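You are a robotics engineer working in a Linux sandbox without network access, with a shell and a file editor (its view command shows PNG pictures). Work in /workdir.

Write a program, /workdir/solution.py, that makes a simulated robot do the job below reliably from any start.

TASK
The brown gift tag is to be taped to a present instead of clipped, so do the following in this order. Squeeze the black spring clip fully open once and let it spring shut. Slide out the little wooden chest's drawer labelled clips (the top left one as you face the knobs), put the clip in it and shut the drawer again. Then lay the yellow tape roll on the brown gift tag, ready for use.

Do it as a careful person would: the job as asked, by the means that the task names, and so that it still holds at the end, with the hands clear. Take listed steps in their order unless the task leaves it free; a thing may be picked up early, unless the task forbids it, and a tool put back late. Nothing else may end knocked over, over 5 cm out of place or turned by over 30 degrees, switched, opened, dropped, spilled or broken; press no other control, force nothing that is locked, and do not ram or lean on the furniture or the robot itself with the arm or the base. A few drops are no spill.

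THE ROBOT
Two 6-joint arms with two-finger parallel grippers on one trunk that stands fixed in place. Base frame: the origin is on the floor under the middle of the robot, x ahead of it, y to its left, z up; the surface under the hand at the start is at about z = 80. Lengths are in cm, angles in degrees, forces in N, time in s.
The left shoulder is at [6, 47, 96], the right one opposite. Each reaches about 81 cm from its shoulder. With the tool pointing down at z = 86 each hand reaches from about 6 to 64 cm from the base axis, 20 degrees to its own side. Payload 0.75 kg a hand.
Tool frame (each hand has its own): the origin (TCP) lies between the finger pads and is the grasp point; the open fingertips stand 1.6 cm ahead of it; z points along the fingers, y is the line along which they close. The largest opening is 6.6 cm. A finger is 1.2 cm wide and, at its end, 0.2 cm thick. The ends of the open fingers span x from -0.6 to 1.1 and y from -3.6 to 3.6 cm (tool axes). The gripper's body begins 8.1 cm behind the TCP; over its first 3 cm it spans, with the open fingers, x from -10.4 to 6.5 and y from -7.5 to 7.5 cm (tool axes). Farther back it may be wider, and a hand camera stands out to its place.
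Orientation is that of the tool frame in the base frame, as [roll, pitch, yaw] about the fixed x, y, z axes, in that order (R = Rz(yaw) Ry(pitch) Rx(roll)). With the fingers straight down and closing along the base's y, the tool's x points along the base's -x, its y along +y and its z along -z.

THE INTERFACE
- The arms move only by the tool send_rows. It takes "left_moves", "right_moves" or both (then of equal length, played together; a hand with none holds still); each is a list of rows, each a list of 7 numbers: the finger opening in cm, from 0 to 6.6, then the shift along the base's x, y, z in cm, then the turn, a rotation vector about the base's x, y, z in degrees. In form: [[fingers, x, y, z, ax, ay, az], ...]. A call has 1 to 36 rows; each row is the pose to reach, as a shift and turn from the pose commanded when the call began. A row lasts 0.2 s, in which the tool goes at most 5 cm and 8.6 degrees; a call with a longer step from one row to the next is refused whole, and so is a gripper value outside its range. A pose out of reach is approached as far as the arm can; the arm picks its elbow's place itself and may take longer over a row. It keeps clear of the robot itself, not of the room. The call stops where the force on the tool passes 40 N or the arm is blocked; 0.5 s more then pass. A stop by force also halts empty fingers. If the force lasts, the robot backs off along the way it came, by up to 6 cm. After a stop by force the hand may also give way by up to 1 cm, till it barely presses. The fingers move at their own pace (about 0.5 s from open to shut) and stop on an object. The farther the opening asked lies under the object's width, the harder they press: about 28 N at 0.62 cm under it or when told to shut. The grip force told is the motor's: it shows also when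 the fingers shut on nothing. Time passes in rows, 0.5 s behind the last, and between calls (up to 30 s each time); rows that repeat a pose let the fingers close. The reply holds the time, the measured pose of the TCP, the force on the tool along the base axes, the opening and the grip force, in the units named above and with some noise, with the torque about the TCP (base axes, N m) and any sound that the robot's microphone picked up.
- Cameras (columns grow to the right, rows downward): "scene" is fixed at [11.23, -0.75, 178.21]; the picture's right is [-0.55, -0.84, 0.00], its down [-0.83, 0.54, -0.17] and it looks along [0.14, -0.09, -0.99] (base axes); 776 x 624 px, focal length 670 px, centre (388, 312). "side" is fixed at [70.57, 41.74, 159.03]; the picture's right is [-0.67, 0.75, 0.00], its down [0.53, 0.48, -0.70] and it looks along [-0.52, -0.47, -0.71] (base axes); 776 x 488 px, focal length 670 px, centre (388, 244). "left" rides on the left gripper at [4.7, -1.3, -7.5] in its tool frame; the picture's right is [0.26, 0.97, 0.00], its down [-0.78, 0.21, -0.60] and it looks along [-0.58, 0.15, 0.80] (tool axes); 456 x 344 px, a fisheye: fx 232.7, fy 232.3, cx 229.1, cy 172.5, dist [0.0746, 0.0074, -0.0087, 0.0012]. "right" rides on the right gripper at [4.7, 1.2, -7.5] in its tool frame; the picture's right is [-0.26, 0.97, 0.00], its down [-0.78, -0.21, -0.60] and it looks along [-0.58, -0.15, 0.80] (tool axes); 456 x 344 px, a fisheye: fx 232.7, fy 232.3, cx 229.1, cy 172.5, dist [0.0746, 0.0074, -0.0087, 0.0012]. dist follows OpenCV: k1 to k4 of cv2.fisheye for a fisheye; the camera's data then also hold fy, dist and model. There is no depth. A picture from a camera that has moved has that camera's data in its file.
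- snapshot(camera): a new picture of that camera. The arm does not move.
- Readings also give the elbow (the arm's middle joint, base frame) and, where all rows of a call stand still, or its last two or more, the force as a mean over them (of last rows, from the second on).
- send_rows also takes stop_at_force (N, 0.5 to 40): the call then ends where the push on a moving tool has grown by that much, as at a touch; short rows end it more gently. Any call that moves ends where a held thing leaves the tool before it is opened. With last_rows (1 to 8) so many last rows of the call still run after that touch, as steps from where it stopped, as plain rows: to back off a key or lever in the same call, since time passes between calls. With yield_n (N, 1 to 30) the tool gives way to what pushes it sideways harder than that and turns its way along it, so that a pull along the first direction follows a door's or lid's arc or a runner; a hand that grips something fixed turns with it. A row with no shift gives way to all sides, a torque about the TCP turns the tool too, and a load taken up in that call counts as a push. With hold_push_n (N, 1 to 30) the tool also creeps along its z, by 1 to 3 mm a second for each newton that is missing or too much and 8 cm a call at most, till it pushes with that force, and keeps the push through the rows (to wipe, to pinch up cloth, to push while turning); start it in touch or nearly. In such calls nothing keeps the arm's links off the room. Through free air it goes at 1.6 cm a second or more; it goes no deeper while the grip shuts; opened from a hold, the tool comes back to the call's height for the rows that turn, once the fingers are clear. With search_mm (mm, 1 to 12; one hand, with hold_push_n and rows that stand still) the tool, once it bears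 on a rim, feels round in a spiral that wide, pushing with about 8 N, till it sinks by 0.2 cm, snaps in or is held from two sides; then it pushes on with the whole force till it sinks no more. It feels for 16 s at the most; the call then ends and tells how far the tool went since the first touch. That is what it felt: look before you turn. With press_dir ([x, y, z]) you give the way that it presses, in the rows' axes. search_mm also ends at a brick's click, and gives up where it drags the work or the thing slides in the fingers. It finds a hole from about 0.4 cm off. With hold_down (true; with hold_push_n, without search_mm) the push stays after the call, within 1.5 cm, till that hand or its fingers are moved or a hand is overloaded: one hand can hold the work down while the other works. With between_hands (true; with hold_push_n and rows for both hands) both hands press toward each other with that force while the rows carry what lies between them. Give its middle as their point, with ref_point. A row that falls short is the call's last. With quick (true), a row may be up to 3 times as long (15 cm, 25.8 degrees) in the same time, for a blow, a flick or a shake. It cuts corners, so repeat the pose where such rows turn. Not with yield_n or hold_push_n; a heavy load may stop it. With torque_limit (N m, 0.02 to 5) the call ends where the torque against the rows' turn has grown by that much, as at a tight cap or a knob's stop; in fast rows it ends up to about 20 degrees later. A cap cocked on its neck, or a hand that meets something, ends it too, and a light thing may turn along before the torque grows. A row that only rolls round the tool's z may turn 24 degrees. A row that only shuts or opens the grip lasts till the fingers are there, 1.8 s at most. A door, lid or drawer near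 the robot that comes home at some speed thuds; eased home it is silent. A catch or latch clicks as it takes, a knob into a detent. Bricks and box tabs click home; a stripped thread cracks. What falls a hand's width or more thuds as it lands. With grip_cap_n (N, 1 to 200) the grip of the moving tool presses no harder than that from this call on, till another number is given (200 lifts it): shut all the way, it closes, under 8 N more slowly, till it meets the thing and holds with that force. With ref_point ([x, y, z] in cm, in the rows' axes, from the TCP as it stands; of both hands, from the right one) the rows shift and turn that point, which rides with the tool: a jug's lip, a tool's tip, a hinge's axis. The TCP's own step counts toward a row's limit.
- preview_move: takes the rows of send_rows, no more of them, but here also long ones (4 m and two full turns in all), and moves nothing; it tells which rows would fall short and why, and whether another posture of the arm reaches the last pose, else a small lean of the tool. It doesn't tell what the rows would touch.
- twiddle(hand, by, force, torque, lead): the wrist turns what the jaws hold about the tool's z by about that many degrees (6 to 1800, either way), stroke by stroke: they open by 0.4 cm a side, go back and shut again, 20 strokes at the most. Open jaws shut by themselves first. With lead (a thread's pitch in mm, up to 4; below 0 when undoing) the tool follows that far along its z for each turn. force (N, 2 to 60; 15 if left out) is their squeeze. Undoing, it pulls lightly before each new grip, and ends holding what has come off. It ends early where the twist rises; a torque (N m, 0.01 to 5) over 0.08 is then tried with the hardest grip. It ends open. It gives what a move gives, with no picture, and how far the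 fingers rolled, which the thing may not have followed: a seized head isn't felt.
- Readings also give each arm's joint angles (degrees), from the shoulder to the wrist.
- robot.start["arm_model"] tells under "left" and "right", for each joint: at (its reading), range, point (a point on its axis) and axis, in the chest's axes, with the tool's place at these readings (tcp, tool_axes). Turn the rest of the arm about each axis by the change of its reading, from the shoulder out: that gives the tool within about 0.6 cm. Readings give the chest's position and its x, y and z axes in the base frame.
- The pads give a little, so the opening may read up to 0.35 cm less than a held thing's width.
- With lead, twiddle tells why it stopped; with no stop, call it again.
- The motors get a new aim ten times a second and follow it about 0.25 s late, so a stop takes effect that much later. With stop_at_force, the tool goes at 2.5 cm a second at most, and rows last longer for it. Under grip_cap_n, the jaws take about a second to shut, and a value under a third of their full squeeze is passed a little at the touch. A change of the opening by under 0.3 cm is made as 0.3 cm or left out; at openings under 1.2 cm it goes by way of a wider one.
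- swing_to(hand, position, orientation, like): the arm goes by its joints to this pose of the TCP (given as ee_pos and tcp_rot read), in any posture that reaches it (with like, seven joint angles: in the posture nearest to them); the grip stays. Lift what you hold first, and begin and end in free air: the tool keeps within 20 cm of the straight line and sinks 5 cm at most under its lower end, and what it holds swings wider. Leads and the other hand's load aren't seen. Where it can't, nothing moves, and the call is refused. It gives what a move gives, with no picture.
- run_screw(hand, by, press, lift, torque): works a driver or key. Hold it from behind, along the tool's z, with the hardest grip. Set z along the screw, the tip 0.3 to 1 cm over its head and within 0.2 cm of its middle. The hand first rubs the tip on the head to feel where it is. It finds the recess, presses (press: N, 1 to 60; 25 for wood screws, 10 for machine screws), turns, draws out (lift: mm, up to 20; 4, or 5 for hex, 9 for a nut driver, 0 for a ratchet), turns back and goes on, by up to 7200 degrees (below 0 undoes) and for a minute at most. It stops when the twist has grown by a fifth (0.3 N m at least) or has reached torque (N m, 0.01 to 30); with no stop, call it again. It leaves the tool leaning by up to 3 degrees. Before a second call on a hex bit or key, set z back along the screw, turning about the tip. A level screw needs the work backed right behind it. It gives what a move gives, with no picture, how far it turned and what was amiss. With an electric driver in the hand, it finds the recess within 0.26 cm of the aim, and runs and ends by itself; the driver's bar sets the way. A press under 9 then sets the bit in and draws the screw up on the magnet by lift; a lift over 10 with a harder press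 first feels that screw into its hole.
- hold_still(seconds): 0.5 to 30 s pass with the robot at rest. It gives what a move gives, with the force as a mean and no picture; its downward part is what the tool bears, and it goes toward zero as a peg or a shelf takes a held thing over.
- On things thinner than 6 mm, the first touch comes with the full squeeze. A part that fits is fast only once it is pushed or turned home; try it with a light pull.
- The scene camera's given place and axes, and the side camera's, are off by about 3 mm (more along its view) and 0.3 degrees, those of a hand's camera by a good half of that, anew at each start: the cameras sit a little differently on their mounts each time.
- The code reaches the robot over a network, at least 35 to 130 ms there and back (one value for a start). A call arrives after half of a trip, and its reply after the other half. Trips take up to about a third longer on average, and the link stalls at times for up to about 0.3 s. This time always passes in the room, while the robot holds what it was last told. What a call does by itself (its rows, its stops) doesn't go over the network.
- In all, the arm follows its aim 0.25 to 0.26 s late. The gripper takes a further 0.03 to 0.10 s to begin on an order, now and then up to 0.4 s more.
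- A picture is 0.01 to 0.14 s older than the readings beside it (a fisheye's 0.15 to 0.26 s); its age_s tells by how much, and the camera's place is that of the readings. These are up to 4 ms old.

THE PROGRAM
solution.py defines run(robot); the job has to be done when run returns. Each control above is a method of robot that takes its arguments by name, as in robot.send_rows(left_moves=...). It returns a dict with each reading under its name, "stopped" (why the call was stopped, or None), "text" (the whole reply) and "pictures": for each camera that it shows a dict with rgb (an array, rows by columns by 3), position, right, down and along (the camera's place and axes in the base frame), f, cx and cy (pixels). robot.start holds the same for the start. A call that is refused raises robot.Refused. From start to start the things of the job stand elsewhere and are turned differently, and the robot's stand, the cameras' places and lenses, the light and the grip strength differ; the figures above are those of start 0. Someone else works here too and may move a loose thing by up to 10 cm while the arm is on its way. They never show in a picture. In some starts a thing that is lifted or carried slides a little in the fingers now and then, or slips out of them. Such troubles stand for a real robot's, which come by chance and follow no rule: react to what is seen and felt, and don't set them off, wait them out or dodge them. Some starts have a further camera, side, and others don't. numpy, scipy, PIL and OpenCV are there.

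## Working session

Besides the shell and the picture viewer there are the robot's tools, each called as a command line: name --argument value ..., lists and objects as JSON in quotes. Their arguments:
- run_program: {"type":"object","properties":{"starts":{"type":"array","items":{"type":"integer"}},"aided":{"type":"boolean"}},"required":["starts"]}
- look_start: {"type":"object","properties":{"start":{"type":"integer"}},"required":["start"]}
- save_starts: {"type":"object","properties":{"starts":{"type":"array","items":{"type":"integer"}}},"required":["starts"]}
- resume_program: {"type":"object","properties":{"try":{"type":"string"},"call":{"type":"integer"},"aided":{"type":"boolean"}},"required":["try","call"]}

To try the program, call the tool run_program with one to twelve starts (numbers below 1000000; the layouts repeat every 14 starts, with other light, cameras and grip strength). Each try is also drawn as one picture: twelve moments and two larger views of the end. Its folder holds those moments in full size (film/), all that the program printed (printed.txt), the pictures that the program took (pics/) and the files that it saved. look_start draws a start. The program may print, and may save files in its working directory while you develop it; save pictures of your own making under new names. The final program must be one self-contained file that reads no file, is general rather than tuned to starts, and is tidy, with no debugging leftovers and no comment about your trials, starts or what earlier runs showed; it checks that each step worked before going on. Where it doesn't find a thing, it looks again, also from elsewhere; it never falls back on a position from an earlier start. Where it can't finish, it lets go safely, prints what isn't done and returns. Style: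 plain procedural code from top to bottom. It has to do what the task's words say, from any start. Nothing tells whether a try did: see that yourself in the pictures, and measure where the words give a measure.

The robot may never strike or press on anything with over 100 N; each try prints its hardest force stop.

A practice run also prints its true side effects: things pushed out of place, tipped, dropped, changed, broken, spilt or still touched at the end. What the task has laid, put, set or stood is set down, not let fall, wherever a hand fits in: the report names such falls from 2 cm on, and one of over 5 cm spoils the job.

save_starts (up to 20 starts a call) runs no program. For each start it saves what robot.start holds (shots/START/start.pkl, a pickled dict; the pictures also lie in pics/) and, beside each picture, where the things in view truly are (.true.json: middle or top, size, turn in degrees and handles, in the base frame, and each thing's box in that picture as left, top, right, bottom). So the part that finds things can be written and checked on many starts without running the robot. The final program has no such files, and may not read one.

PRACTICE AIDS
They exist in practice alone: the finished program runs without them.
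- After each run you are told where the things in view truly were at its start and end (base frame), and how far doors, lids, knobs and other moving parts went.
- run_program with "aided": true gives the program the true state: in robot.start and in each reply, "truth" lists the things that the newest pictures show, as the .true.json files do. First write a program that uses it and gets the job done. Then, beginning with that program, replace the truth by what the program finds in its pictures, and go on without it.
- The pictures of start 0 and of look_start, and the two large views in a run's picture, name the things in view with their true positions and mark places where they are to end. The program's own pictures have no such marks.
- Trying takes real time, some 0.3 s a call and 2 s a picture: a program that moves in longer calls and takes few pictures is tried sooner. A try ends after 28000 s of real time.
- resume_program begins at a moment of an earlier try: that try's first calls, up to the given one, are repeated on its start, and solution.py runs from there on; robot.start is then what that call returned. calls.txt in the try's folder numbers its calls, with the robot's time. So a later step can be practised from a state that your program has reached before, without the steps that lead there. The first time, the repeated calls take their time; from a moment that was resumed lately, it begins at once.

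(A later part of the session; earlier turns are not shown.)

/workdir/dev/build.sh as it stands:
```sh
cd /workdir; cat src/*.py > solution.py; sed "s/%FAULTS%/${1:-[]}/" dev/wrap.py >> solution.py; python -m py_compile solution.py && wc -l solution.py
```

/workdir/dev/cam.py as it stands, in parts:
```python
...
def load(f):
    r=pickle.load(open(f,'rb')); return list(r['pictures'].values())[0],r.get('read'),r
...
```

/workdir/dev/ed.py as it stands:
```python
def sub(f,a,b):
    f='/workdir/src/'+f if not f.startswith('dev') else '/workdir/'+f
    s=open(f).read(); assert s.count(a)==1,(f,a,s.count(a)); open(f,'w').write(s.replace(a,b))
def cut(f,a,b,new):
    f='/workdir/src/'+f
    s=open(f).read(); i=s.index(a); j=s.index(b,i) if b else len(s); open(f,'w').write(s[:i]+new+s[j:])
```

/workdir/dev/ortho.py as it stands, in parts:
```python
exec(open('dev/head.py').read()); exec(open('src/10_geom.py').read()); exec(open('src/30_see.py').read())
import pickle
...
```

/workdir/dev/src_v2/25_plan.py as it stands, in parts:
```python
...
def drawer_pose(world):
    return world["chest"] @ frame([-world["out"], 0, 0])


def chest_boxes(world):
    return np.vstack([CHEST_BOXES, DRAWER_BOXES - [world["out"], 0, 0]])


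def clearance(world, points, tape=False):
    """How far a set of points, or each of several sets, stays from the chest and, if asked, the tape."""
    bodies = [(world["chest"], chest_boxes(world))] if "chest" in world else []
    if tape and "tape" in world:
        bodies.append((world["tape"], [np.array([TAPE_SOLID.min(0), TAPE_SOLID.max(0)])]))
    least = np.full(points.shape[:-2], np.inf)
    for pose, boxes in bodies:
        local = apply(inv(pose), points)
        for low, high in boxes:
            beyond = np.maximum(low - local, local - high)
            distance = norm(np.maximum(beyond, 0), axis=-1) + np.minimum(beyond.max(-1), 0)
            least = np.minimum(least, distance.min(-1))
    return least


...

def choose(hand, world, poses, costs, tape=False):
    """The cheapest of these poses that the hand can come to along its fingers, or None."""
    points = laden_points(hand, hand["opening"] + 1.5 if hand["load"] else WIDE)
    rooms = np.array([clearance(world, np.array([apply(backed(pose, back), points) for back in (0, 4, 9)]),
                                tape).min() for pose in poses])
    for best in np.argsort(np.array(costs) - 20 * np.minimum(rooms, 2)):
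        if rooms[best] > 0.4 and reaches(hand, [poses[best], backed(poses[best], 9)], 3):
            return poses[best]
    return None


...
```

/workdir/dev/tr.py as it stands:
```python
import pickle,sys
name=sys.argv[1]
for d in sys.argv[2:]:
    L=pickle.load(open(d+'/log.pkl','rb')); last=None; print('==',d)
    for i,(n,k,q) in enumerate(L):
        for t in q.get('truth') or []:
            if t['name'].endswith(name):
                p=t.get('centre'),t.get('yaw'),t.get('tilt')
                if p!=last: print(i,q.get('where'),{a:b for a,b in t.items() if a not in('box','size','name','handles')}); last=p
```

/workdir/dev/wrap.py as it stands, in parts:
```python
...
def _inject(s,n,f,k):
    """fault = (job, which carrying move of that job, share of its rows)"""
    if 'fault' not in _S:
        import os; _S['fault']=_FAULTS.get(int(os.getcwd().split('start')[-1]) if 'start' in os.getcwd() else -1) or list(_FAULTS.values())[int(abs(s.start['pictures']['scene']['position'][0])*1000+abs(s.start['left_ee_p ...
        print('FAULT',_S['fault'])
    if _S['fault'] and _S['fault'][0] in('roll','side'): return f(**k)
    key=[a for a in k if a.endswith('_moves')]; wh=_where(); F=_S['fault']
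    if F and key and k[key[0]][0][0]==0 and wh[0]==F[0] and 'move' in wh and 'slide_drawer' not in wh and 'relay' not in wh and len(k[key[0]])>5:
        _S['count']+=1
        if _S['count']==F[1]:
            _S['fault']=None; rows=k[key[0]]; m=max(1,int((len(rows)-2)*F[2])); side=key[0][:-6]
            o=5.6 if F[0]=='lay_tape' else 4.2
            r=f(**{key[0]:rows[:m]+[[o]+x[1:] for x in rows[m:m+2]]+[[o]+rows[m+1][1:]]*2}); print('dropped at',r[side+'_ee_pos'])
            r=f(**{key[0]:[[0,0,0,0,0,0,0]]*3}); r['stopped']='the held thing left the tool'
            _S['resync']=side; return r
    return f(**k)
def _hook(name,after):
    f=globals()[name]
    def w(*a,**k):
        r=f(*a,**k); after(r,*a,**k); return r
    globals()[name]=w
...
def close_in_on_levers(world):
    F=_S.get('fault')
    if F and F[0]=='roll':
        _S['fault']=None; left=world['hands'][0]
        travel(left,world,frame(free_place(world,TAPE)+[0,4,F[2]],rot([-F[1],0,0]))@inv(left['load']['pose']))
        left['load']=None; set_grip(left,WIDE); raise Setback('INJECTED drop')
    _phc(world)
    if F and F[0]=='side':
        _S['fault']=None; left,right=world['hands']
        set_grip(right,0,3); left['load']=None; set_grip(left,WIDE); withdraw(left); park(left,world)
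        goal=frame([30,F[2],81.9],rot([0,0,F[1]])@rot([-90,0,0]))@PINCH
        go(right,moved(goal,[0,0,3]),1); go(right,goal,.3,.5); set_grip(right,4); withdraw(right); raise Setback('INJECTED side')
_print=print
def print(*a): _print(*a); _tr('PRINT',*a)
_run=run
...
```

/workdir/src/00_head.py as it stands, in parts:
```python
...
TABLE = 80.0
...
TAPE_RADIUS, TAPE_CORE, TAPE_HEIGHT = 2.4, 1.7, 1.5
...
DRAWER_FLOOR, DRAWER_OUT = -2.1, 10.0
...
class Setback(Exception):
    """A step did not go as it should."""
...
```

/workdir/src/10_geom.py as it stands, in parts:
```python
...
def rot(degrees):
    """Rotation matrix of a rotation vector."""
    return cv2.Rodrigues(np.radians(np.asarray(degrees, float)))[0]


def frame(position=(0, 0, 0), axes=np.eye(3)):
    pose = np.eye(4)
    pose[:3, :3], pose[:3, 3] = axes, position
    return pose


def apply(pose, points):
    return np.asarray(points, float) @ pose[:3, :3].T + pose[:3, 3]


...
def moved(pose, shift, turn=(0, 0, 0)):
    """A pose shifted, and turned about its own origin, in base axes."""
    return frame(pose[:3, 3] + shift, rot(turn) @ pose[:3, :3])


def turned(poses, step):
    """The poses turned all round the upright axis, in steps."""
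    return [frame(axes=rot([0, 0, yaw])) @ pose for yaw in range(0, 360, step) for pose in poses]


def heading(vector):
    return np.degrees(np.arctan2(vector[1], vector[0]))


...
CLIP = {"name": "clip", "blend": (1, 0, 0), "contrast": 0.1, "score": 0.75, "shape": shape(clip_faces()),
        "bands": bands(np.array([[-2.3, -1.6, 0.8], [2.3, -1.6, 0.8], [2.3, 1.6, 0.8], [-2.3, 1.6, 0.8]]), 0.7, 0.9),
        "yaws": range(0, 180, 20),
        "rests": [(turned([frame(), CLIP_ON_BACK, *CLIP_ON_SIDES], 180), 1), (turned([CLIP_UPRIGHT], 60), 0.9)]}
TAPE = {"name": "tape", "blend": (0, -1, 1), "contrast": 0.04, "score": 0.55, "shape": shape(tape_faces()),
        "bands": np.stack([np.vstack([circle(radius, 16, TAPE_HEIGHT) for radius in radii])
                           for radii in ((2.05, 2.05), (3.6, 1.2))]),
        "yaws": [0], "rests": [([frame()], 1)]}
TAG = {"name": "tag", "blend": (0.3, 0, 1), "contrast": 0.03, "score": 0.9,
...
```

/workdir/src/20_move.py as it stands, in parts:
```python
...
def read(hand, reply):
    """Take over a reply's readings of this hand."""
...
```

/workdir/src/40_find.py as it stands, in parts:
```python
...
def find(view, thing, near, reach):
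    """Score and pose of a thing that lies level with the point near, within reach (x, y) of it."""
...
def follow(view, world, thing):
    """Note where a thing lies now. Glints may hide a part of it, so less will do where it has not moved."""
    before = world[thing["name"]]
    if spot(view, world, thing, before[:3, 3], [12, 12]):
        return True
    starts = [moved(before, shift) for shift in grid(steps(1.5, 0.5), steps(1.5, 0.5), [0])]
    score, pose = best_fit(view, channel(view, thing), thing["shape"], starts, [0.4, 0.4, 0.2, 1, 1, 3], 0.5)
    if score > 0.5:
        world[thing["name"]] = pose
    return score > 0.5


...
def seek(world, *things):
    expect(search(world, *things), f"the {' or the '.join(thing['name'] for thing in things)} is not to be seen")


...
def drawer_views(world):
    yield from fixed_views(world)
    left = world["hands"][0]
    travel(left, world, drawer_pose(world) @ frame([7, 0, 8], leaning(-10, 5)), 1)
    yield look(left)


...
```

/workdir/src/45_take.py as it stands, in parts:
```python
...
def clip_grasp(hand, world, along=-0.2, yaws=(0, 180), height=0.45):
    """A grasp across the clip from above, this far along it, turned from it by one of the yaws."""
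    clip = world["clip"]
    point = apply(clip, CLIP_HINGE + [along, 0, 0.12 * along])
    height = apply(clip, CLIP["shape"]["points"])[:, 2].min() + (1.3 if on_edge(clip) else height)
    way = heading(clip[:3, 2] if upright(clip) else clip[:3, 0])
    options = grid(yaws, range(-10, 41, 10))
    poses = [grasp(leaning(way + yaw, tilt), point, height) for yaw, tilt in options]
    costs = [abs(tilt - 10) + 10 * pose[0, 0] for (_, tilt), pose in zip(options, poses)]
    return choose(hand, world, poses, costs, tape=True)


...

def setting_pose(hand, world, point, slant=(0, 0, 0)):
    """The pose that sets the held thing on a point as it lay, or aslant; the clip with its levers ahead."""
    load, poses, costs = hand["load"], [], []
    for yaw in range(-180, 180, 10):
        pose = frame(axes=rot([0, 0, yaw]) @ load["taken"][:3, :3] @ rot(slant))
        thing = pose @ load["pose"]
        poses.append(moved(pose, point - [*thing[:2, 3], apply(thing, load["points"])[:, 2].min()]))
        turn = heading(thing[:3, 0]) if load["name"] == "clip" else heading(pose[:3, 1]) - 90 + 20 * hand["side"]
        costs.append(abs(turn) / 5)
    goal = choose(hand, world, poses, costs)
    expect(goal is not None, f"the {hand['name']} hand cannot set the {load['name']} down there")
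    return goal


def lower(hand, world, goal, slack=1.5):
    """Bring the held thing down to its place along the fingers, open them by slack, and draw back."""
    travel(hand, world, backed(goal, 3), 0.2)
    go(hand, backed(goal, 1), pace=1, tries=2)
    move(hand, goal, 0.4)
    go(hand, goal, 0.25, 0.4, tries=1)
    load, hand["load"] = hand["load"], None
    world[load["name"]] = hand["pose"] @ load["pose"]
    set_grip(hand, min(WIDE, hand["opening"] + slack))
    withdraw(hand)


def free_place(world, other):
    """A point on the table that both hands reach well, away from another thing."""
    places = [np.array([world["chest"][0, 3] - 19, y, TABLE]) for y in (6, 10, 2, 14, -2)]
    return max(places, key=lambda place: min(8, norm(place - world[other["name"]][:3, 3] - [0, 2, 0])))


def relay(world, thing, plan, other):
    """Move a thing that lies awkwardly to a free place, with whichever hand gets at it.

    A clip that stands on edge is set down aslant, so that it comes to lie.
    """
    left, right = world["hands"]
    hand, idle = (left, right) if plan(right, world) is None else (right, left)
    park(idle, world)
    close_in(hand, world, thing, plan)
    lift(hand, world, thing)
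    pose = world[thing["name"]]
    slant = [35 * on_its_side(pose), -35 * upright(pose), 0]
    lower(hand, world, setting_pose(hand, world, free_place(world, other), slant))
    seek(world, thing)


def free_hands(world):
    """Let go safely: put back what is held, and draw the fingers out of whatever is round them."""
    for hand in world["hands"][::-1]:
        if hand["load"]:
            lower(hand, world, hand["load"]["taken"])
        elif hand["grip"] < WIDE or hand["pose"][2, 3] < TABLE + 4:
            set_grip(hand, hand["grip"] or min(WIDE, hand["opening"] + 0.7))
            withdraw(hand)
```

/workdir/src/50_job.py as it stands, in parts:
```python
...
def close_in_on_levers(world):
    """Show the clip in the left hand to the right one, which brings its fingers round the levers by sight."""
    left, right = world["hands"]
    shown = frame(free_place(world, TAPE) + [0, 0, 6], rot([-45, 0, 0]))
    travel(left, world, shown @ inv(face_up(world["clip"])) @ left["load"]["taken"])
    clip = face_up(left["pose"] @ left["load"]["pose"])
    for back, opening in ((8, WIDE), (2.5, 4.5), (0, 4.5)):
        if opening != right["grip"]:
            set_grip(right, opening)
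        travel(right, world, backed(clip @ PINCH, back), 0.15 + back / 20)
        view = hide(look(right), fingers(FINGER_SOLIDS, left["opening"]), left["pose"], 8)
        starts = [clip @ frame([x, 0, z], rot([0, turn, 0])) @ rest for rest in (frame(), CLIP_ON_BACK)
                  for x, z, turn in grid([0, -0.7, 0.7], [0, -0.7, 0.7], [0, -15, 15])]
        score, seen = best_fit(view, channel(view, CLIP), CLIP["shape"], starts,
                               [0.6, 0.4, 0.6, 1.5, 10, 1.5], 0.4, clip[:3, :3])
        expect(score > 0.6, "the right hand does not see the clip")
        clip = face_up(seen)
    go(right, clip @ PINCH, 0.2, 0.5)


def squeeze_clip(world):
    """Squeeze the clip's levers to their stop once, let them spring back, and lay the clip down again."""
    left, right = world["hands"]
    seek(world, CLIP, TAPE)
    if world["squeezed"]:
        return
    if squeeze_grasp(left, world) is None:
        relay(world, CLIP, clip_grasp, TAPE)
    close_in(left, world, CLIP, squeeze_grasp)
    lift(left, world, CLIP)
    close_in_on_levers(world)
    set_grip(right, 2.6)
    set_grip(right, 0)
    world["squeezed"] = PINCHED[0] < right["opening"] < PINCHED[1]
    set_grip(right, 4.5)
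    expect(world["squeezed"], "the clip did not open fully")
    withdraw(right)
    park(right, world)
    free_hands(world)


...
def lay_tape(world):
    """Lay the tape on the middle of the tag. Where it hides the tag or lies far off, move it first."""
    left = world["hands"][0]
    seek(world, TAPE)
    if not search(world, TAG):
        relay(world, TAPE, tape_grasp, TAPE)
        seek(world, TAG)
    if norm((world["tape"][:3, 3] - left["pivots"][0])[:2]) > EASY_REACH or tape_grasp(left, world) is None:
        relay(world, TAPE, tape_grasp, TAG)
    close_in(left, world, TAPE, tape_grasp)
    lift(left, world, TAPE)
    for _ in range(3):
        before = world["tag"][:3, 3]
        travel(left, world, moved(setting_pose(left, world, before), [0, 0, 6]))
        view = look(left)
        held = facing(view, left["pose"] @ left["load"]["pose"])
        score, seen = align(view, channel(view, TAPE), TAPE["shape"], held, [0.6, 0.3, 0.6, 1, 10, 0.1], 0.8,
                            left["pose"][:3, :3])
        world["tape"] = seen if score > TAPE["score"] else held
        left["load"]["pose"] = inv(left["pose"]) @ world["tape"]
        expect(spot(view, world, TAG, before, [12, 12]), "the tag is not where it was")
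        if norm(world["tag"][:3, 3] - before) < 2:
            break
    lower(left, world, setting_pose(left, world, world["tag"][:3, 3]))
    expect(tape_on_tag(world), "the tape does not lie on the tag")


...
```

View /workdir/dev/v.png

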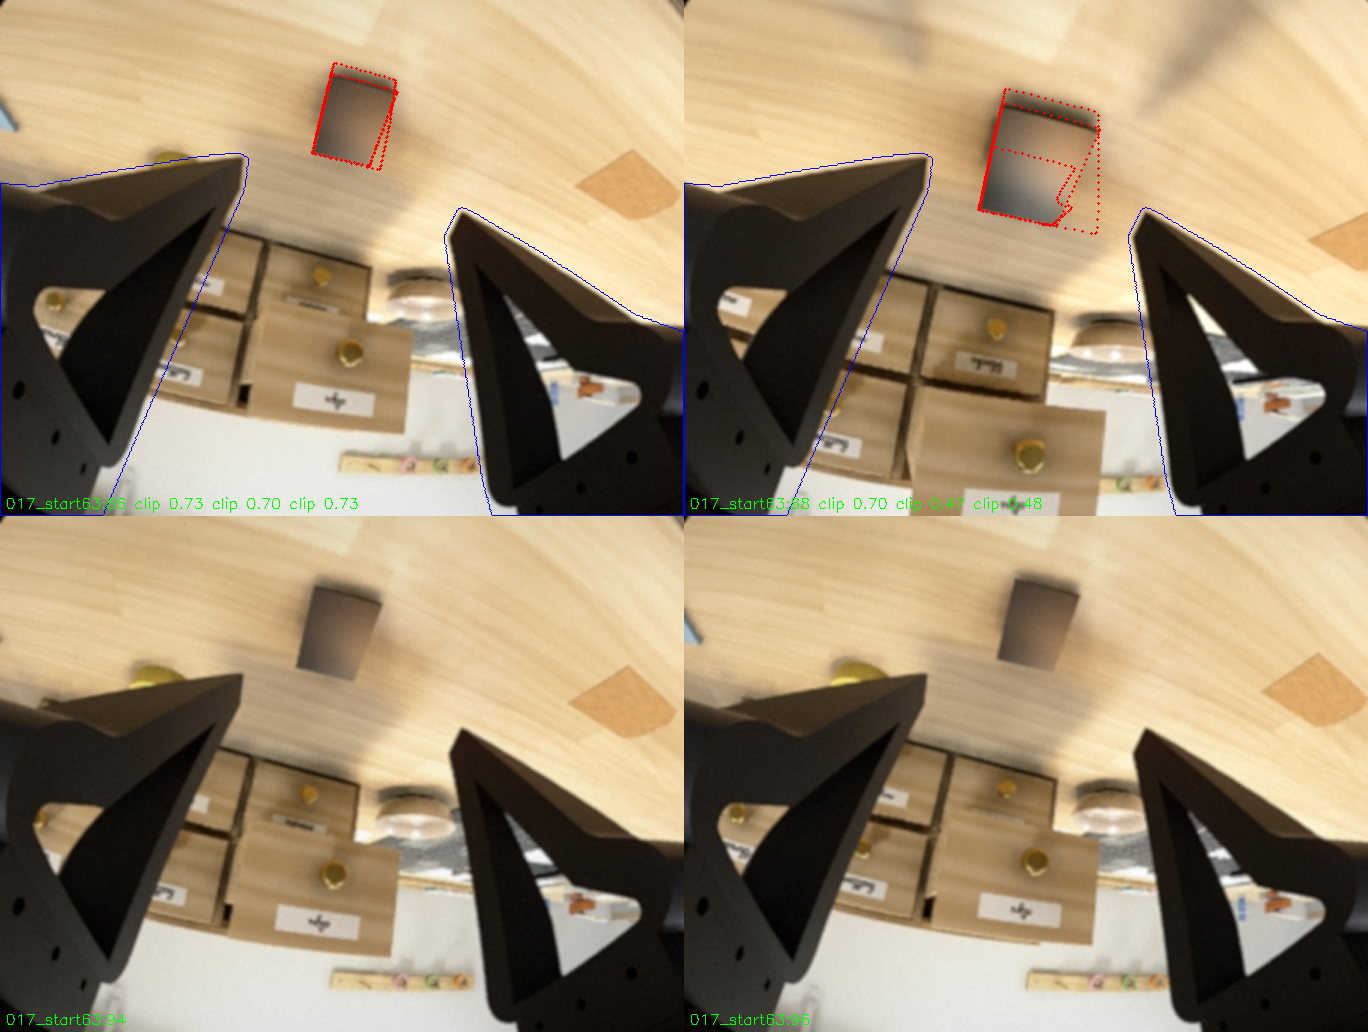

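```bash
cd /workdir; cat > /tmp/e.py <<'EOF'
exec(open('/workdir/dev/ed.py').read())
sub('40_find.py','''    if score > 0.5:
        world[thing["name"]] = pose
    return score > 0.5
''','''    seen = score > 0.42
    if seen:
        world[thing["name"]] = pose
    return seen
''')
cut('25_plan.py','def clearance','    least =','''def clearance(world, points, other=None):
    """How far a set of points, or each of several sets, stays from the chest and from another thing."""
    bodies = [(world["chest"], chest_boxes(world))] if "chest" in world else []
    if other and other["name"] in world:
        bodies.append((world[other["name"]], [other["box"]]))
''')
sub('25_plan.py','''def choose(hand, world, poses, costs, tape=False):''','''def choose(hand, world, poses, costs, other=None):''')
sub('25_plan.py','''                                tape).min()''','''                                other).min()''')
sub('45_take.py','''poses, costs, tape=True)''','''poses, costs, TAPE)''')
sub('45_take.py','''for yaw, tilt in options]
    return choose(hand, world, poses, costs)
''','''for yaw, tilt in options]
    return choose(hand, world, poses, costs, CLIP)
''')
sub('10_geom.py','''        "yaws": range(0, 180, 20),
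''','''        "yaws": range(0, 180, 20), "box": [[-2.2, -1.6, 0], [2.4, 1.6, 1.9]],
''')
sub('10_geom.py','''        "yaws": [0], "rests"''','''        "yaws": [0], "box": [[-2.2, -2.2, 0], [2.2, 2.2, TAPE_HEIGHT]], "rests"''')
sub('45_take.py','''def free_hands(world):''','''def relay_clip(world):
    """Move the clip to a free place; but first the tape, if that keeps both hands from the clip."""
    if all(clip_grasp(hand, world) is None for hand in world["hands"]):
        relay(world, TAPE, tape_grasp, CLIP)
    relay(world, CLIP, clip_grasp, TAPE)


def free_hands(world):''')
s=open('/workdir/src/50_job.py').read().replace('relay(world, CLIP, clip_grasp, TAPE)','relay_clip(world)'); open('/workdir/src/50_job.py','w').write(s)
sub('50_job.py','''    left = world["hands"][0]
    seek(world, TAPE)
''','''    left = world["hands"][0]
    world.pop("clip", None)
    seek(world, TAPE)
''')
EOF
python /tmp/e.py; sh dev/build.sh "{71:('side',-35,3),66:('roll',55,9),74:('stow_clip',2,.6),75:('stow_clip',3,.8),76:('lay_tape',2,.5),77:('stow_clip',4,.5)}"
```

```text
1216 solution.py
```

run_program --starts '[71,66,74,75,76,77]' --aided true

```text
start 71: the program ran to its end; ended at 266 s after 152 calls; force stops 0; side effects: none; picture: runs/018_start71/film.png
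truly, at the start (base frame, cm): spring clip jaw middle [29.1, 21.0, 81.2], turned to -0.0 degrees (shut 0.0, open 28.0); clips drawer middle [56.6, 5.8, 90.9], slid to 0.0 (shut 0.0, open 10.5); spring clip middle [29.1, 21.0, 80.6], turned -90.0 degrees; yellow paper tape roll middle [28.4, 1.0, 80.7], turned -114.0 degrees; kraft gift tag middle [29.0, 21.0, 80.0], turned -90.0 degrees; wiping cloth middle [34.3, -32.7, 80.3], its own corners [[23.6, -23.0, 80.4], [24.4, -42.7, 80.3], [44.3, -42.0, 80.3], [43.5, -22.3, 80.4]], 100% lying open; scrap dish middle [52.5, 18.5, 81.5], turned -90.0 degrees; bent tweezers middle [57.7, 33.3, 81.0], turned 7.0 degrees; tweezers leg middle [57.3, 33.9, 80.7], turned to -0.0 degrees (shut 0.0, open 4.0)
truly, at the end (base frame, cm): spring clip jaw middle [30.9, 3.8, 81.6], turned to -0.0 degrees (shut 0.0, open 28.0); clips drawer middle [56.6, 5.8, 90.9], slid to 0.0 (shut 0.0, open 10.5); spring clip middle [30.5, 3.4, 81.6], turned -118.0 degrees; yellow paper tape roll middle [28.7, 0.9, 80.7], turned -117.0 degrees; kraft gift tag middle [29.0, 21.0, 80.0], turned -90.0 degrees; wiping cloth middle [34.3, -32.7, 80.3], its own corners [[23.6, -23.0, 80.4], [24.4, -42.7, 80.3], [44.3, -42.0, 80.3], [43.5, -22.3, 80.4]], 100% lying open; big acorn mask middle [52.2, 52.5, 80.2], turned -80.0 degrees; slim acorn mask middle [54.7, 51.8, 80.2], turned -80.0 degrees; round acorn mask middle [55.9, 50.1, 80.2], turned -80.0 degrees; bent tweezers middle [57.7, 33.3, 81.0], turned 7.0 degrees; tweezers leg middle [57.3, 33.9, 80.7], turned to -0.0 degrees (shut 0.0, open 4.0); beech leaf mask middle [58.4, 48.2, 80.2], turned -80.0 degrees; leaf card middle [58.0, 51.1, 80.2], turned -80.0 degrees; birch leaf mask middle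 [59.0, 52.2, 80.2], turned -80.0 degrees; thread drawer middle [56.6, -15.8, 90.9], slid to 0.0 (shut 0.0, open 10.5); scrap dish middle [52.5, 18.5, 81.5], turned -90.0 degrees
truly, parts that move: spring clip jaw turns from 0 (shut) to 28 (open) degrees: -0 at the start, -0 to 0.8 on the way, -0 at the end; clips drawer slides from 0 (shut) to 105 (open) mm: 0 at the start, 0 to 0 on the way, 0 at the end; tweezers leg turns from 0 (shut) to 4 (open) degrees: -0 at the start, -0 to -0 on the way, -0 at the end; buttons drawer slides from 0 (shut) to 105 (open) mm: 0 at the start, 0 to 0 on the way, 0 at the end; thread drawer slides from 0 (shut) to 105 (open) mm: 0 at the start, 0 to 0 on the way, 0 at the end; magnets drawer slides from 0 (shut) to 105 (open) mm: 0 at the start, 0 to 0 on the way, 0 at the end; masks drawer slides from 0 (shut) to 105 (open) mm: 0 at the start, 0 to 0 on the way, 0 at the end; blocks drawer slides from 0 (shut) to 105 (open) mm: 0 at the start, 0 to 0 on the way, 0 at the end
FAULT ('side', -35, 3)
While squeezing the clip: INJECTED side.
While squeezing the clip: the right hand cannot set the tape down there.
While squeezing the clip: the right hand cannot set the tape down there.
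While squeezing the clip: the right hand cannot set the tape down there.
While squeezing the clip: the right hand cannot set the tape down there.
While squeezing the clip: the right hand cannot set the tape down there.
Not done: squeezing the clip, opening the drawer, putting the clip into the drawer, shutting the drawer, laying the tape on the tag.
cpu 26 s, 153 calls

start 66: the program ran to its end; ended at 293 s after 163 calls; force stops 0; side effects: none; picture: runs/018_start66/film.png
truly, at the start (base frame, cm): spring clip jaw middle [29.1, 21.0, 81.2], turned to -0.0 degrees (shut 0.0, open 28.0); clips drawer middle [56.6, 5.8, 90.9], slid to 0.0 (shut 0.0, open 10.5); spring clip middle [29.1, 21.0, 80.6], turned -90.0 degrees; inside of the clips drawer top [58.6, 5.8, 89.1], turned -90.0 degrees; yellow paper tape roll middle [44.4, -9.5, 80.7], turned 138.0 degrees; kraft gift tag middle [29.0, 21.0, 80.0], turned -90.0 degrees; buttons drawer middle [56.6, -5.0, 90.9], slid to 0.0 (shut 0.0, open 10.5); thread drawer middle [56.6, -15.8, 90.9], slid to 0.0 (shut 0.0, open 10.5); little drawer chest middle [59.0, -5.0, 88.2], turned -90.0 degrees; scrap dish middle [52.5, 18.5, 81.5], turned -90.0 degrees; magnets drawer middle [56.6, -5.0, 83.0], slid to 0.0 (shut 0.0, open 10.5); wiping cloth middle [34.3, -32.7, 80.3], its own corners [[23.6, -23.0, 80.4], [24.4, -42.7, 80.3], [44.3, -42.0, 80.3], [43.5, -22.3, 80.4]], 100% lying open; masks drawer middle [56.6, -15.8, 83.0], slid to 0.0 (shut 0.0, open 10.5); blocks drawer middle [56.6, 5.8, 83.0], slid to 0.0 (shut 0.0, open 10.5)
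truly, at the end (base frame, cm): spring clip jaw middle [57.4, 5.1, 89.2], turned to -0.0 degrees (shut 0.0, open 28.0); clips drawer middle [56.6, 5.8, 90.9], slid to -0.0 (shut 0.0, open 10.5); spring clip middle [57.2, 5.1, 89.8], turned 100.0 degrees; yellow paper tape roll middle [28.9, 21.1, 80.8], turned 160.0 degrees; kraft gift tag middle [29.0, 21.0, 80.0], turned -90.0 degrees; wiping cloth middle [34.3, -32.7, 80.3], its own corners [[23.6, -23.0, 80.4], [24.4, -42.7, 80.3], [44.3, -42.0, 80.3], [43.5, -22.3, 80.4]], 100% lying open; big acorn mask middle [52.2, 52.5, 80.2], turned -80.0 degrees; bent tweezers middle [57.7, 33.3, 81.0], turned 7.0 degrees; tweezers leg middle [57.3, 33.9, 80.7], turned to -0.0 degrees (shut 0.0, open 4.0); leaf card middle [58.0, 51.1, 80.2], turned -80.0 degrees; thread drawer middle [56.6, -15.8, 90.9], slid to 0.0 (shut 0.0, open 10.5); scrap dish middle [52.5, 18.5, 81.5], turned -90.0 degrees
truly, parts that move: spring clip jaw turns from 0 (shut) to 28 (open) degrees: -0 at the start, -0 to 28 on the way, -0 at the end; clips drawer slides from 0 (shut) to 105 (open) mm: 0 at the start, 0 to 101.6 on the way, -0 at the end; buttons drawer slides from 0 (shut) to 105 (open) mm: 0 at the start, 0 to 0 on the way, 0 at the end; thread drawer slides from 0 (shut) to 105 (open) mm: 0 at the start, 0 to 0 on the way, 0 at the end; magnets drawer slides from 0 (shut) to 105 (open) mm: 0 at the start, 0 to 0 on the way, 0 at the end; masks drawer slides from 0 (shut) to 105 (open) mm: 0 at the start, 0 to 0 on the way, 0 at the end; blocks drawer slides from 0 (shut) to 105 (open) mm: 0 at the start, 0 to 0 on the way, 0 at the end; tweezers leg turns from 0 (shut) to 4 (open) degrees: -0 at the start, -0 to -0 on the way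, -0 at the end
FAULT ('roll', 55, 9)
While squeezing the clip: INJECTED drop.
The job is done.
cpu 20 s, 164 calls

start 74: the program ran to its end; ended at 269 s after 154 calls; force stops 0; side effects: none; picture: runs/018_start74/film.png
truly, at the start (base frame, cm): spring clip jaw middle [29.1, 21.0, 81.2], turned to -0.0 degrees (shut 0.0, open 28.0); clips drawer middle [56.6, 5.8, 90.9], slid to 0.0 (shut 0.0, open 10.5); spring clip middle [29.1, 21.0, 80.6], turned -90.0 degrees; yellow paper tape roll middle [35.0, -2.4, 80.7], turned 61.0 degrees; kraft gift tag middle [29.0, 21.0, 80.0], turned -90.0 degrees; wiping cloth middle [34.3, -32.7, 80.3], its own corners [[23.6, -23.0, 80.4], [24.4, -42.7, 80.3], [44.3, -42.0, 80.3], [43.5, -22.3, 80.4]], 100% lying open; scrap dish middle [52.5, 18.5, 81.5], turned -90.0 degrees; buttons drawer middle [56.6, -5.0, 90.9], slid to 0.0 (shut 0.0, open 10.5); blocks drawer middle [56.6, 5.8, 83.0], slid to 0.0 (shut 0.0, open 10.5); bent tweezers middle [57.7, 33.3, 81.0], turned 7.0 degrees
truly, at the end (base frame, cm): spring clip jaw middle [57.2, 5.1, 90.2], turned to -0.0 degrees (shut 0.0, open 28.0); clips drawer middle [56.6, 5.7, 90.9], slid to -0.0 (shut 0.0, open 10.5); spring clip middle [57.2, 5.1, 89.6], turned -105.0 degrees; yellow paper tape roll middle [28.8, 20.9, 80.8], turned 71.0 degrees; kraft gift tag middle [29.0, 21.0, 80.0], turned -90.0 degrees; wiping cloth middle [34.3, -32.7, 80.3], its own corners [[23.6, -23.0, 80.4], [24.4, -42.7, 80.3], [44.3, -42.0, 80.3], [43.5, -22.3, 80.4]], 100% lying open; big acorn mask middle [52.2, 52.5, 80.2], turned -80.0 degrees; round acorn mask middle [55.9, 50.1, 80.2], turned -80.0 degrees; bent tweezers middle [57.7, 33.3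, 81.0], turned 7.0 degrees; tweezers leg middle [57.3, 33.9, 80.7], turned to -0.0 degrees (shut 0.0, open 4.0); beech leaf mask middle [58.4, 48.2, 80.2], turned -80.0 degrees; leaf card middle [58.0, 51.1, 80.2], turned -80.0 degrees; birch leaf mask middle [59.0, 52.2, 80.2], turned -80.0 degrees; scrap dish middle [52.5, 18.5, 81.5], turned -90.0 degrees; thread drawer middle [56.6, -15.8, 90.9], slid to 0.0 (shut 0.0, open 10.5); maple leaf mask middle [62.6, 49.8, 80.2], turned -80.0 degrees
truly, parts that move: spring clip jaw turns from 0 (shut) to 28 (open) degrees: -0 at the start, -0 to 28 on the way, -0 at the end; clips drawer slides from 0 (shut) to 105 (open) mm: 0 at the start, 0 to 102.1 on the way, -0 at the end; buttons drawer slides from 0 (shut) to 105 (open) mm: 0 at the start, 0 to 0 on the way, 0 at the end; blocks drawer slides from 0 (shut) to 105 (open) mm: 0 at the start, 0 to 0 on the way, 0 at the end; tweezers leg turns from 0 (shut) to 4 (open) degrees: -0 at the start, -0 to -0 on the way, -0 at the end; thread drawer slides from 0 (shut) to 105 (open) mm: 0 at the start, 0 to 0 on the way, 0 at the end; magnets drawer slides from 0 (shut) to 105 (open) mm: 0 at the start, 0 to 0 on the way, 0 at the end; masks drawer slides from 0 (shut) to 105 (open) mm: 0 at the start, 0 to 0 on the way, 0 at the end
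FAULT ('stow_clip', 2, 0.6)
dropped at [28.09, 20.64, 99.28]
While putting the clip into the drawer: the clip slipped out of the left hand.
The job is done.
cpu 22 s, 154 calls

start 75: the program ran to its end; ended at 270 s after 150 calls; force stops 0; side effects: none; picture: runs/018_start75/film.png
truly, at the start (base frame, cm): spring clip jaw middle [34.1, 21.0, 81.2], turned to -0.0 degrees (shut 0.0, open 28.0); clips drawer middle [61.6, 5.8, 90.9], slid to 0.0 (shut 0.0, open 10.5); spring clip middle [34.1, 21.0, 80.6], turned -90.0 degrees; yellow paper tape roll middle [37.3, -8.2, 80.7], turned -109.0 degrees; kraft gift tag middle [34.0, 21.0, 80.0], turned -90.0 degrees; buttons drawer middle [61.6, -5.0, 90.9], slid to 0.0 (shut 0.0, open 10.5); thread drawer middle [61.6, -15.8, 90.9], slid to 0.0 (shut 0.0, open 10.5); wiping cloth middle [39.3, -32.7, 80.3], its own corners [[28.6, -23.0, 80.4], [29.4, -42.8, 80.3], [49.3, -42.0, 80.3], [48.5, -22.3, 80.4]], 100% lying open; scrap dish middle [57.5, 18.5, 81.5], turned -90.0 degrees
truly, at the end (base frame, cm): spring clip jaw middle [66.2, 7.6, 90.2], turned to -0.0 degrees (shut 0.0, open 28.0); clips drawer middle [61.6, 5.7, 90.9], slid to -0.0 (shut 0.0, open 10.5); spring clip middle [66.2, 7.6, 89.6], turned 87.0 degrees; yellow paper tape roll middle [33.7, 21.0, 80.8], turned -66.0 degrees; kraft gift tag middle [34.0, 21.0, 80.0], turned -90.0 degrees; wiping cloth middle [39.3, -32.7, 80.3], its own corners [[28.6, -23.0, 80.4], [29.4, -42.8, 80.3], [49.3, -42.0, 80.3], [48.5, -22.3, 80.4]], 100% lying open; bent tweezers middle [62.7, 33.3, 81.0], turned 7.0 degrees; tweezers leg middle [62.3, 33.9, 80.7], turned to -0.0 degrees (shut 0.0, open 4.0)
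truly, parts that move: spring clip jaw turns from 0 (shut) to 28 (open) degrees: -0 at the start, -0 to 28 on the way, -0 at the end; clips drawer slides from 0 (shut) to 105 (open) mm: 0 at the start, 0 to 104.4 on the way, -0 at the end; buttons drawer slides from 0 (shut) to 105 (open) mm: 0 at the start, 0 to 0 on the way, 0 at the end; thread drawer slides from 0 (shut) to 105 (open) mm: 0 at the start, 0 to 0 on the way, 0 at the end; tweezers leg turns from 0 (shut) to 4 (open) degrees: -0 at the start, -0 to -0 on the way, -0 at the end; magnets drawer slides from 0 (shut) to 105 (open) mm: 0 at the start, 0 to 0 on the way, 0 at the end; blocks drawer slides from 0 (shut) to 105 (open) mm: 0 at the start, 0 to 0 on the way, 0 at the end; masks drawer slides from 0 (shut) to 105 (open) mm: 0 at the start, 0 to 0 on the way, 0 at the end
FAULT ('stow_clip', 3, 0.8)
dropped at [47.42, 7.16, 100.97]
While putting the clip into the drawer: the clip slipped out of the left hand.
The job is done.
cpu 23 s, 150 calls

start 76: the program ran to its end; ended at 279 s after 158 calls; force stops 0; side effects: none; picture: runs/018_start76/film.png
truly, at the start (base frame, cm): spring clip jaw middle [34.1, 16.0, 81.2], turned to -0.0 degrees (shut 0.0, open 28.0); clips drawer middle [61.6, 0.8, 90.9], slid to 0.0 (shut 0.0, open 10.5); spring clip middle [34.1, 16.0, 80.6], turned -90.0 degrees; yellow paper tape roll middle [29.1, -11.6, 80.7], turned -164.0 degrees; kraft gift tag middle [34.0, 16.0, 80.0], turned -90.0 degrees; buttons drawer middle [61.6, -10.0, 90.9], slid to 0.0 (shut 0.0, open 10.5); thread drawer middle [61.6, -20.8, 90.9], slid to 0.0 (shut 0.0, open 10.5)
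truly, at the end (base frame, cm): spring clip jaw middle [62.6, -0.5, 90.2], turned to -0.0 degrees (shut 0.0, open 28.0); clips drawer middle [61.5, 0.7, 90.9], slid to -0.0 (shut 0.0, open 10.5); spring clip middle [62.6, -0.5, 89.6], turned -87.0 degrees; yellow paper tape roll middle [33.8, 16.1, 80.8], turned -138.0 degrees; kraft gift tag middle [34.0, 16.0, 80.0], turned -90.0 degrees; wiping cloth middle [39.3, -37.7, 80.3], its own corners [[28.6, -28.0, 80.4], [29.4, -47.7, 80.3], [49.3, -47.0, 80.3], [48.5, -27.3, 80.4]], 100% lying open; leaf card middle [63.0, 46.1, 80.2], turned -80.0 degrees; thread drawer middle [61.6, -20.8, 90.9], slid to 0.0 (shut 0.0, open 10.5)
truly, parts that move: spring clip jaw turns from 0 (shut) to 28 (open) degrees: -0 at the start, -0 to 28 on the way, -0 at the end; clips drawer slides from 0 (shut) to 105 (open) mm: 0 at the start, 0 to 101.4 on the way, -0 at the end; buttons drawer slides from 0 (shut) to 105 (open) mm: 0 at the start, 0 to 0 on the way, 0 at the end; thread drawer slides from 0 (shut) to 105 (open) mm: 0 at the start, 0 to 0 on the way, 0 at the end; blocks drawer slides from 0 (shut) to 105 (open) mm: 0 at the start, 0 to 0 on the way, 0 at the end; magnets drawer slides from 0 (shut) to 105 (open) mm: 0 at the start, 0 to 0 on the way, 0 at the end; masks drawer slides from 0 (shut) to 105 (open) mm: 0 at the start, 0 to 0 on the way, 0 at the end; tweezers leg turns from 0 (shut) to 4 (open) degrees: -0 at the start, -0 to -0 on the way, -0 at the end
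FAULT ('lay_tape', 2, 0.5)
dropped at [31.3, 6.78, 88.15]
While laying the tape on the tag: the tape slipped out of the left hand.
The job is done.
cpu 20 s, 158 calls

start 77: the program ran to its end; ended at 233 s after 137 calls; force stops 0; side effects: none; picture: runs/018_start77/film.png
truly, at the start (base frame, cm): spring clip jaw middle [29.1, 26.0, 81.2], turned to -0.0 degrees (shut 0.0, open 28.0); clips drawer middle [56.6, 10.8, 90.9], slid to 0.0 (shut 0.0, open 10.5); spring clip middle [29.1, 26.0, 80.6], turned -90.0 degrees; yellow paper tape roll middle [43.9, -2.6, 80.7], turned 106.0 degrees; kraft gift tag middle [29.0, 26.0, 80.0], turned -90.0 degrees; scrap dish middle [52.5, 23.5, 81.5], turned -90.0 degrees; bent tweezers middle [57.7, 38.3, 81.0], turned 7.0 degrees; tweezers leg middle [57.3, 38.9, 80.7], turned to -0.0 degrees (shut 0.0, open 4.0); wiping cloth middle [34.3, -27.7, 80.3], its own corners [[23.6, -18.0, 80.4], [24.4, -37.7, 80.3], [44.3, -37.0, 80.3], [43.5, -17.3, 80.4]], 100% lying open; woodgrain stamp middle [62.0, 33.2, 80.4], turned -87.0 degrees; blocks drawer middle [56.6, 10.8, 83.0], slid to 0.0 (shut 0.0, open 10.5)
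truly, at the end (base frame, cm): clips drawer middle [56.5, 10.7, 90.9], slid to -0.0 (shut 0.0, open 10.5); yellow paper tape roll middle [28.8, 26.1, 80.8], turned 116.0 degrees; kraft gift tag middle [29.1, 26.0, 80.0], turned -90.0 degrees; wiping cloth middle [34.3, -27.7, 80.3], its own corners [[23.6, -18.0, 80.4], [24.4, -37.7, 80.3], [44.3, -37.0, 80.3], [43.5, -17.3, 80.4]], 100% lying open; bent tweezers middle [57.7, 38.3, 81.0], turned 7.0 degrees; tweezers leg middle [57.3, 38.9, 80.7], turned to -0.0 degrees (shut 0.0, open 4.0); scrap dish middle [52.5, 23.5, 81.5], turned -90.0 degrees; beech leaf mask middle [58.4, 53.2, 80.2], turned -80.0 degrees; leaf card middle [58.0, 56.1, 80.2], turned -80.0 degrees; birch leaf mask middle [59.0, 57.2, 80.2], turned -80.0 degrees; woodgrain stamp middle [62.0, 33.2, 80.4], turned -87.0 degrees
truly, parts that move: spring clip jaw turns from 0 (shut) to 28 (open) degrees: -0 at the start, -0 to 28 on the way, -0 at the end; clips drawer slides from 0 (shut) to 105 (open) mm: 0 at the start, 0 to 102 on the way, -0 at the end; tweezers leg turns from 0 (shut) to 4 (open) degrees: -0 at the start, -0 to -0 on the way, -0 at the end; blocks drawer slides from 0 (shut) to 105 (open) mm: 0 at the start, 0 to 0.1 on the way, 0.1 at the end; buttons drawer slides from 0 (shut) to 105 (open) mm: 0 at the start, 0 to 0 on the way, 0 at the end; thread drawer slides from 0 (shut) to 105 (open) mm: 0 at the start, 0 to 0 on the way, 0 at the end; magnets drawer slides from 0 (shut) to 105 (open) mm: 0 at the start, 0 to 0 on the way, 0 at the end; masks drawer slides from 0 (shut) to 105 (open) mm: 0 at the start, 0 to 0 on the way, 0 at the end
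FAULT ('stow_clip', 4, 0.5)
The job is done.
cpu 17 s, 138 calls
```

```bash
cd /workdir; python dev/tr.py "spring clip" runs/018_start77 | tail -3 | cut -c1-200; grep -A14 "slipped" runs/018_start75/trace.txt | cut -c1-150; grep -c . runs/018_start75/trace.txt;  python - <<'EOF'
import pickle,glob
for d in sorted(glob.glob('/workdir/runs/01[6-8]_*')):
    F=pickle.load(open(d+'/fits.pkl','rb'))
    print(d[-11:],' '.join('%d:%.2f'%(f[0],f[2]) for f in F if 'clip_in_drawer' in f[6] and f[1]=='clip'),end=' | ')
EOF
```

```text
104 ['shut_drawer', 'slide_drawer', 'move', 'send'] {'centre': [52.2, 11.1, 89.6], 'yaw': -74.0, 'tilt': 0, 'foot_top_z': [89.1, 90.2]}
105 ['shut_drawer', 'slide_drawer', 'move', 'send'] {'centre': [55.9, 11.1, 89.6], 'yaw': -74.0, 'tilt': 0, 'foot_top_z': [89.1, 90.2]}
106 ['shut_drawer', 'slide_drawer', 'move', 'send'] {'centre': [57.2, 11.1, 89.6], 'yaw': -74.0, 'tilt': 0, 'foot_top_z': [89.1, 90.2]}
 81 PRINT While putting the clip into the drawer: the clip slipped out of the left hand.
 82 grip free_hands left 0.7 200 -> 0.59 0.1 [('spring clip jaw', -0.0), ('clips drawer', 10.41)]
 83 go withdraw left to [ 45.6    7.22 107.35] calls 1 miss [ 0.2  -0.23 -0.18  0.3   0.22 -0.2 ]
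 84 grip withdraw left 6.6 200 -> 6.61 0.0 [('spring clip jaw', -0.0), ('clips drawer', 10.41)]
 85 go travel left to [ 28.  42. 108.] calls 1 miss [-1.79  0.42 -1.47 -0.39 -0.83  1.64]
 85 go travel right to [ 28. -42. 108.] calls 0 miss [ 0.36 -0.34  1.4   0.42 -1.37 -0.74]
 86 fit stow_clip clip 0.99 [ 43.15  -9.71  79.79   0.46  -0.05 138.09]
 86 fit stow_clip clip 0.47 [  43.65   -8.85   82.37 -113.49   23.91  119.45]
 88 go travel left to [38.62 -5.64 88.93] calls 2 miss [ 0.15  0.03 -0.12 -0.09 -0.26  0.2 ]
 89 fit stow_clip clip 0.93 [ 43.66  -9.55  79.95  -0.66   0.1  138.32]
 89 fit stow_clip clip 0.49 [ 42.14  -8.21  81.99  33.09  85.67 -32.11]
 90 go travel left to [42.   -8.07 84.49] calls 1 miss [-0.33 -0.01 -0.02 -0.12  0.36 -0.26]
 91 fit stow_clip clip 0.91 [ 43.61  -9.47  80.03  -0.62  -0.17 138.04]
 91 fit stow_clip clip 0.36 [  43.29   -9.19   82.34 -102.79   39.08  102.72]
 93 go close_in left to [42.91 -8.84 83.04] calls 2 miss [ 0.18 -0.04  0.03 -0.15 -0.11  0.15]
180
016_start60 90:0.87 90:0.57 | 016_start63  | 016_start66 110:0.85 110:0.76 | 016_start68 137:0.79 137:0.46 | 016_start69  | 016_start70 114:0.89 114:0.75 | 017_start63 116:0.96 116:0.92 | 017_start68 163:0.81 163:0.46 | 017_start69 150:0.98 150:0.89 | 017_start71  | 017_start72 105:0.83 105:0.45 | 017_start73 107:0.93 107:0.50 | 018_start66 103:0.81 103:0.65 | 018_start71  | 018_start74 112:0.93 112:0.55 | 018_start75 108:0.97 108:0.40 | 018_start76 99:0.95 99:0.71 | 018_start77 94:0.89 94:0.89 | 
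```

```bash
cd /workdir; cat > /tmp/e.py <<'EOF'
exec(open('/workdir/dev/ed.py').read())
cut('45_take.py','def setting_pose','def lower','''def setting_pose(hand, world, points, slant=(0, 0, 0)):
    """The pose that sets the held thing on the first of the points in reach; the clip with its levers ahead."""
    load = hand["load"]
    for point in points:
        poses, costs = [], []
        for pose in turned([frame(axes=load["taken"][:3, :3] @ rot(slant))], 10):
            thing = pose @ load["pose"]
            poses.append(moved(pose, point - [*thing[:2, 3], apply(thing, load["points"])[:, 2].min()]))
            turn = heading(thing[:3, 0]) if load["name"] == "clip" else heading(pose[:3, 1]) - 90 + 20 * hand["side"]
            costs.append(abs(turn) / 5)
        goal = choose(hand, world, poses, costs)
        if goal is not None:
            return goal
    raise Setback(f"the {hand['name']} hand cannot set the {load['name']} down there")


''')
cut('45_take.py','def free_place','def relay(','''def free_places(world, other):
    """Points on the table between the hands; first those that are clear of another thing."""
    places = [np.array([world["chest"][0, 3] - 19, y, TABLE]) for y in (6, 10, 2, 14, -2, -6)]
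    return sorted(places, key=lambda place: -min(8, norm(place - world[other["name"]][:3, 3] - [0, 2, 0])))


''')
sub('45_take.py','free_place(world, other), slant','free_places(world, other), slant')
sub('50_job.py','free_place(world, TAPE) +','free_places(world, TAPE)[0] +')
sub('50_job.py','setting_pose(left, world, before)','setting_pose(left, world, [before])')
sub('50_job.py','setting_pose(left, world, world["tag"][:3, 3])','setting_pose(left, world, [world["tag"][:3, 3]])')
sub('dev/wrap.py','free_place(world,TAPE)','free_places(world,TAPE)[0]')
sub('dev/wrap.py','_print=print\n','''def _peek(r,world):
    if (_S.get('fault') or [0])[0]=='peek':
        for v in drawer_views(world): print('peek %.2f'%find(v,CLIP,apply(drawer_pose(world),[8,0,DRAWER_FLOOR]),[5,4])[0])
_hook('open_drawer',_peek); _hook('stow_clip',_peek)
_print=print
''')
sub('dev/wrap.py',"in('roll','side')","in('roll','side','peek')")
EOF
python /tmp/e.py; sh dev/build.sh "{71:('side',-35,3),78:('peek',),79:('peek',),80:('peek',),81:('peek',),90:('peek',)}"
```

```text
1222 solution.py
```

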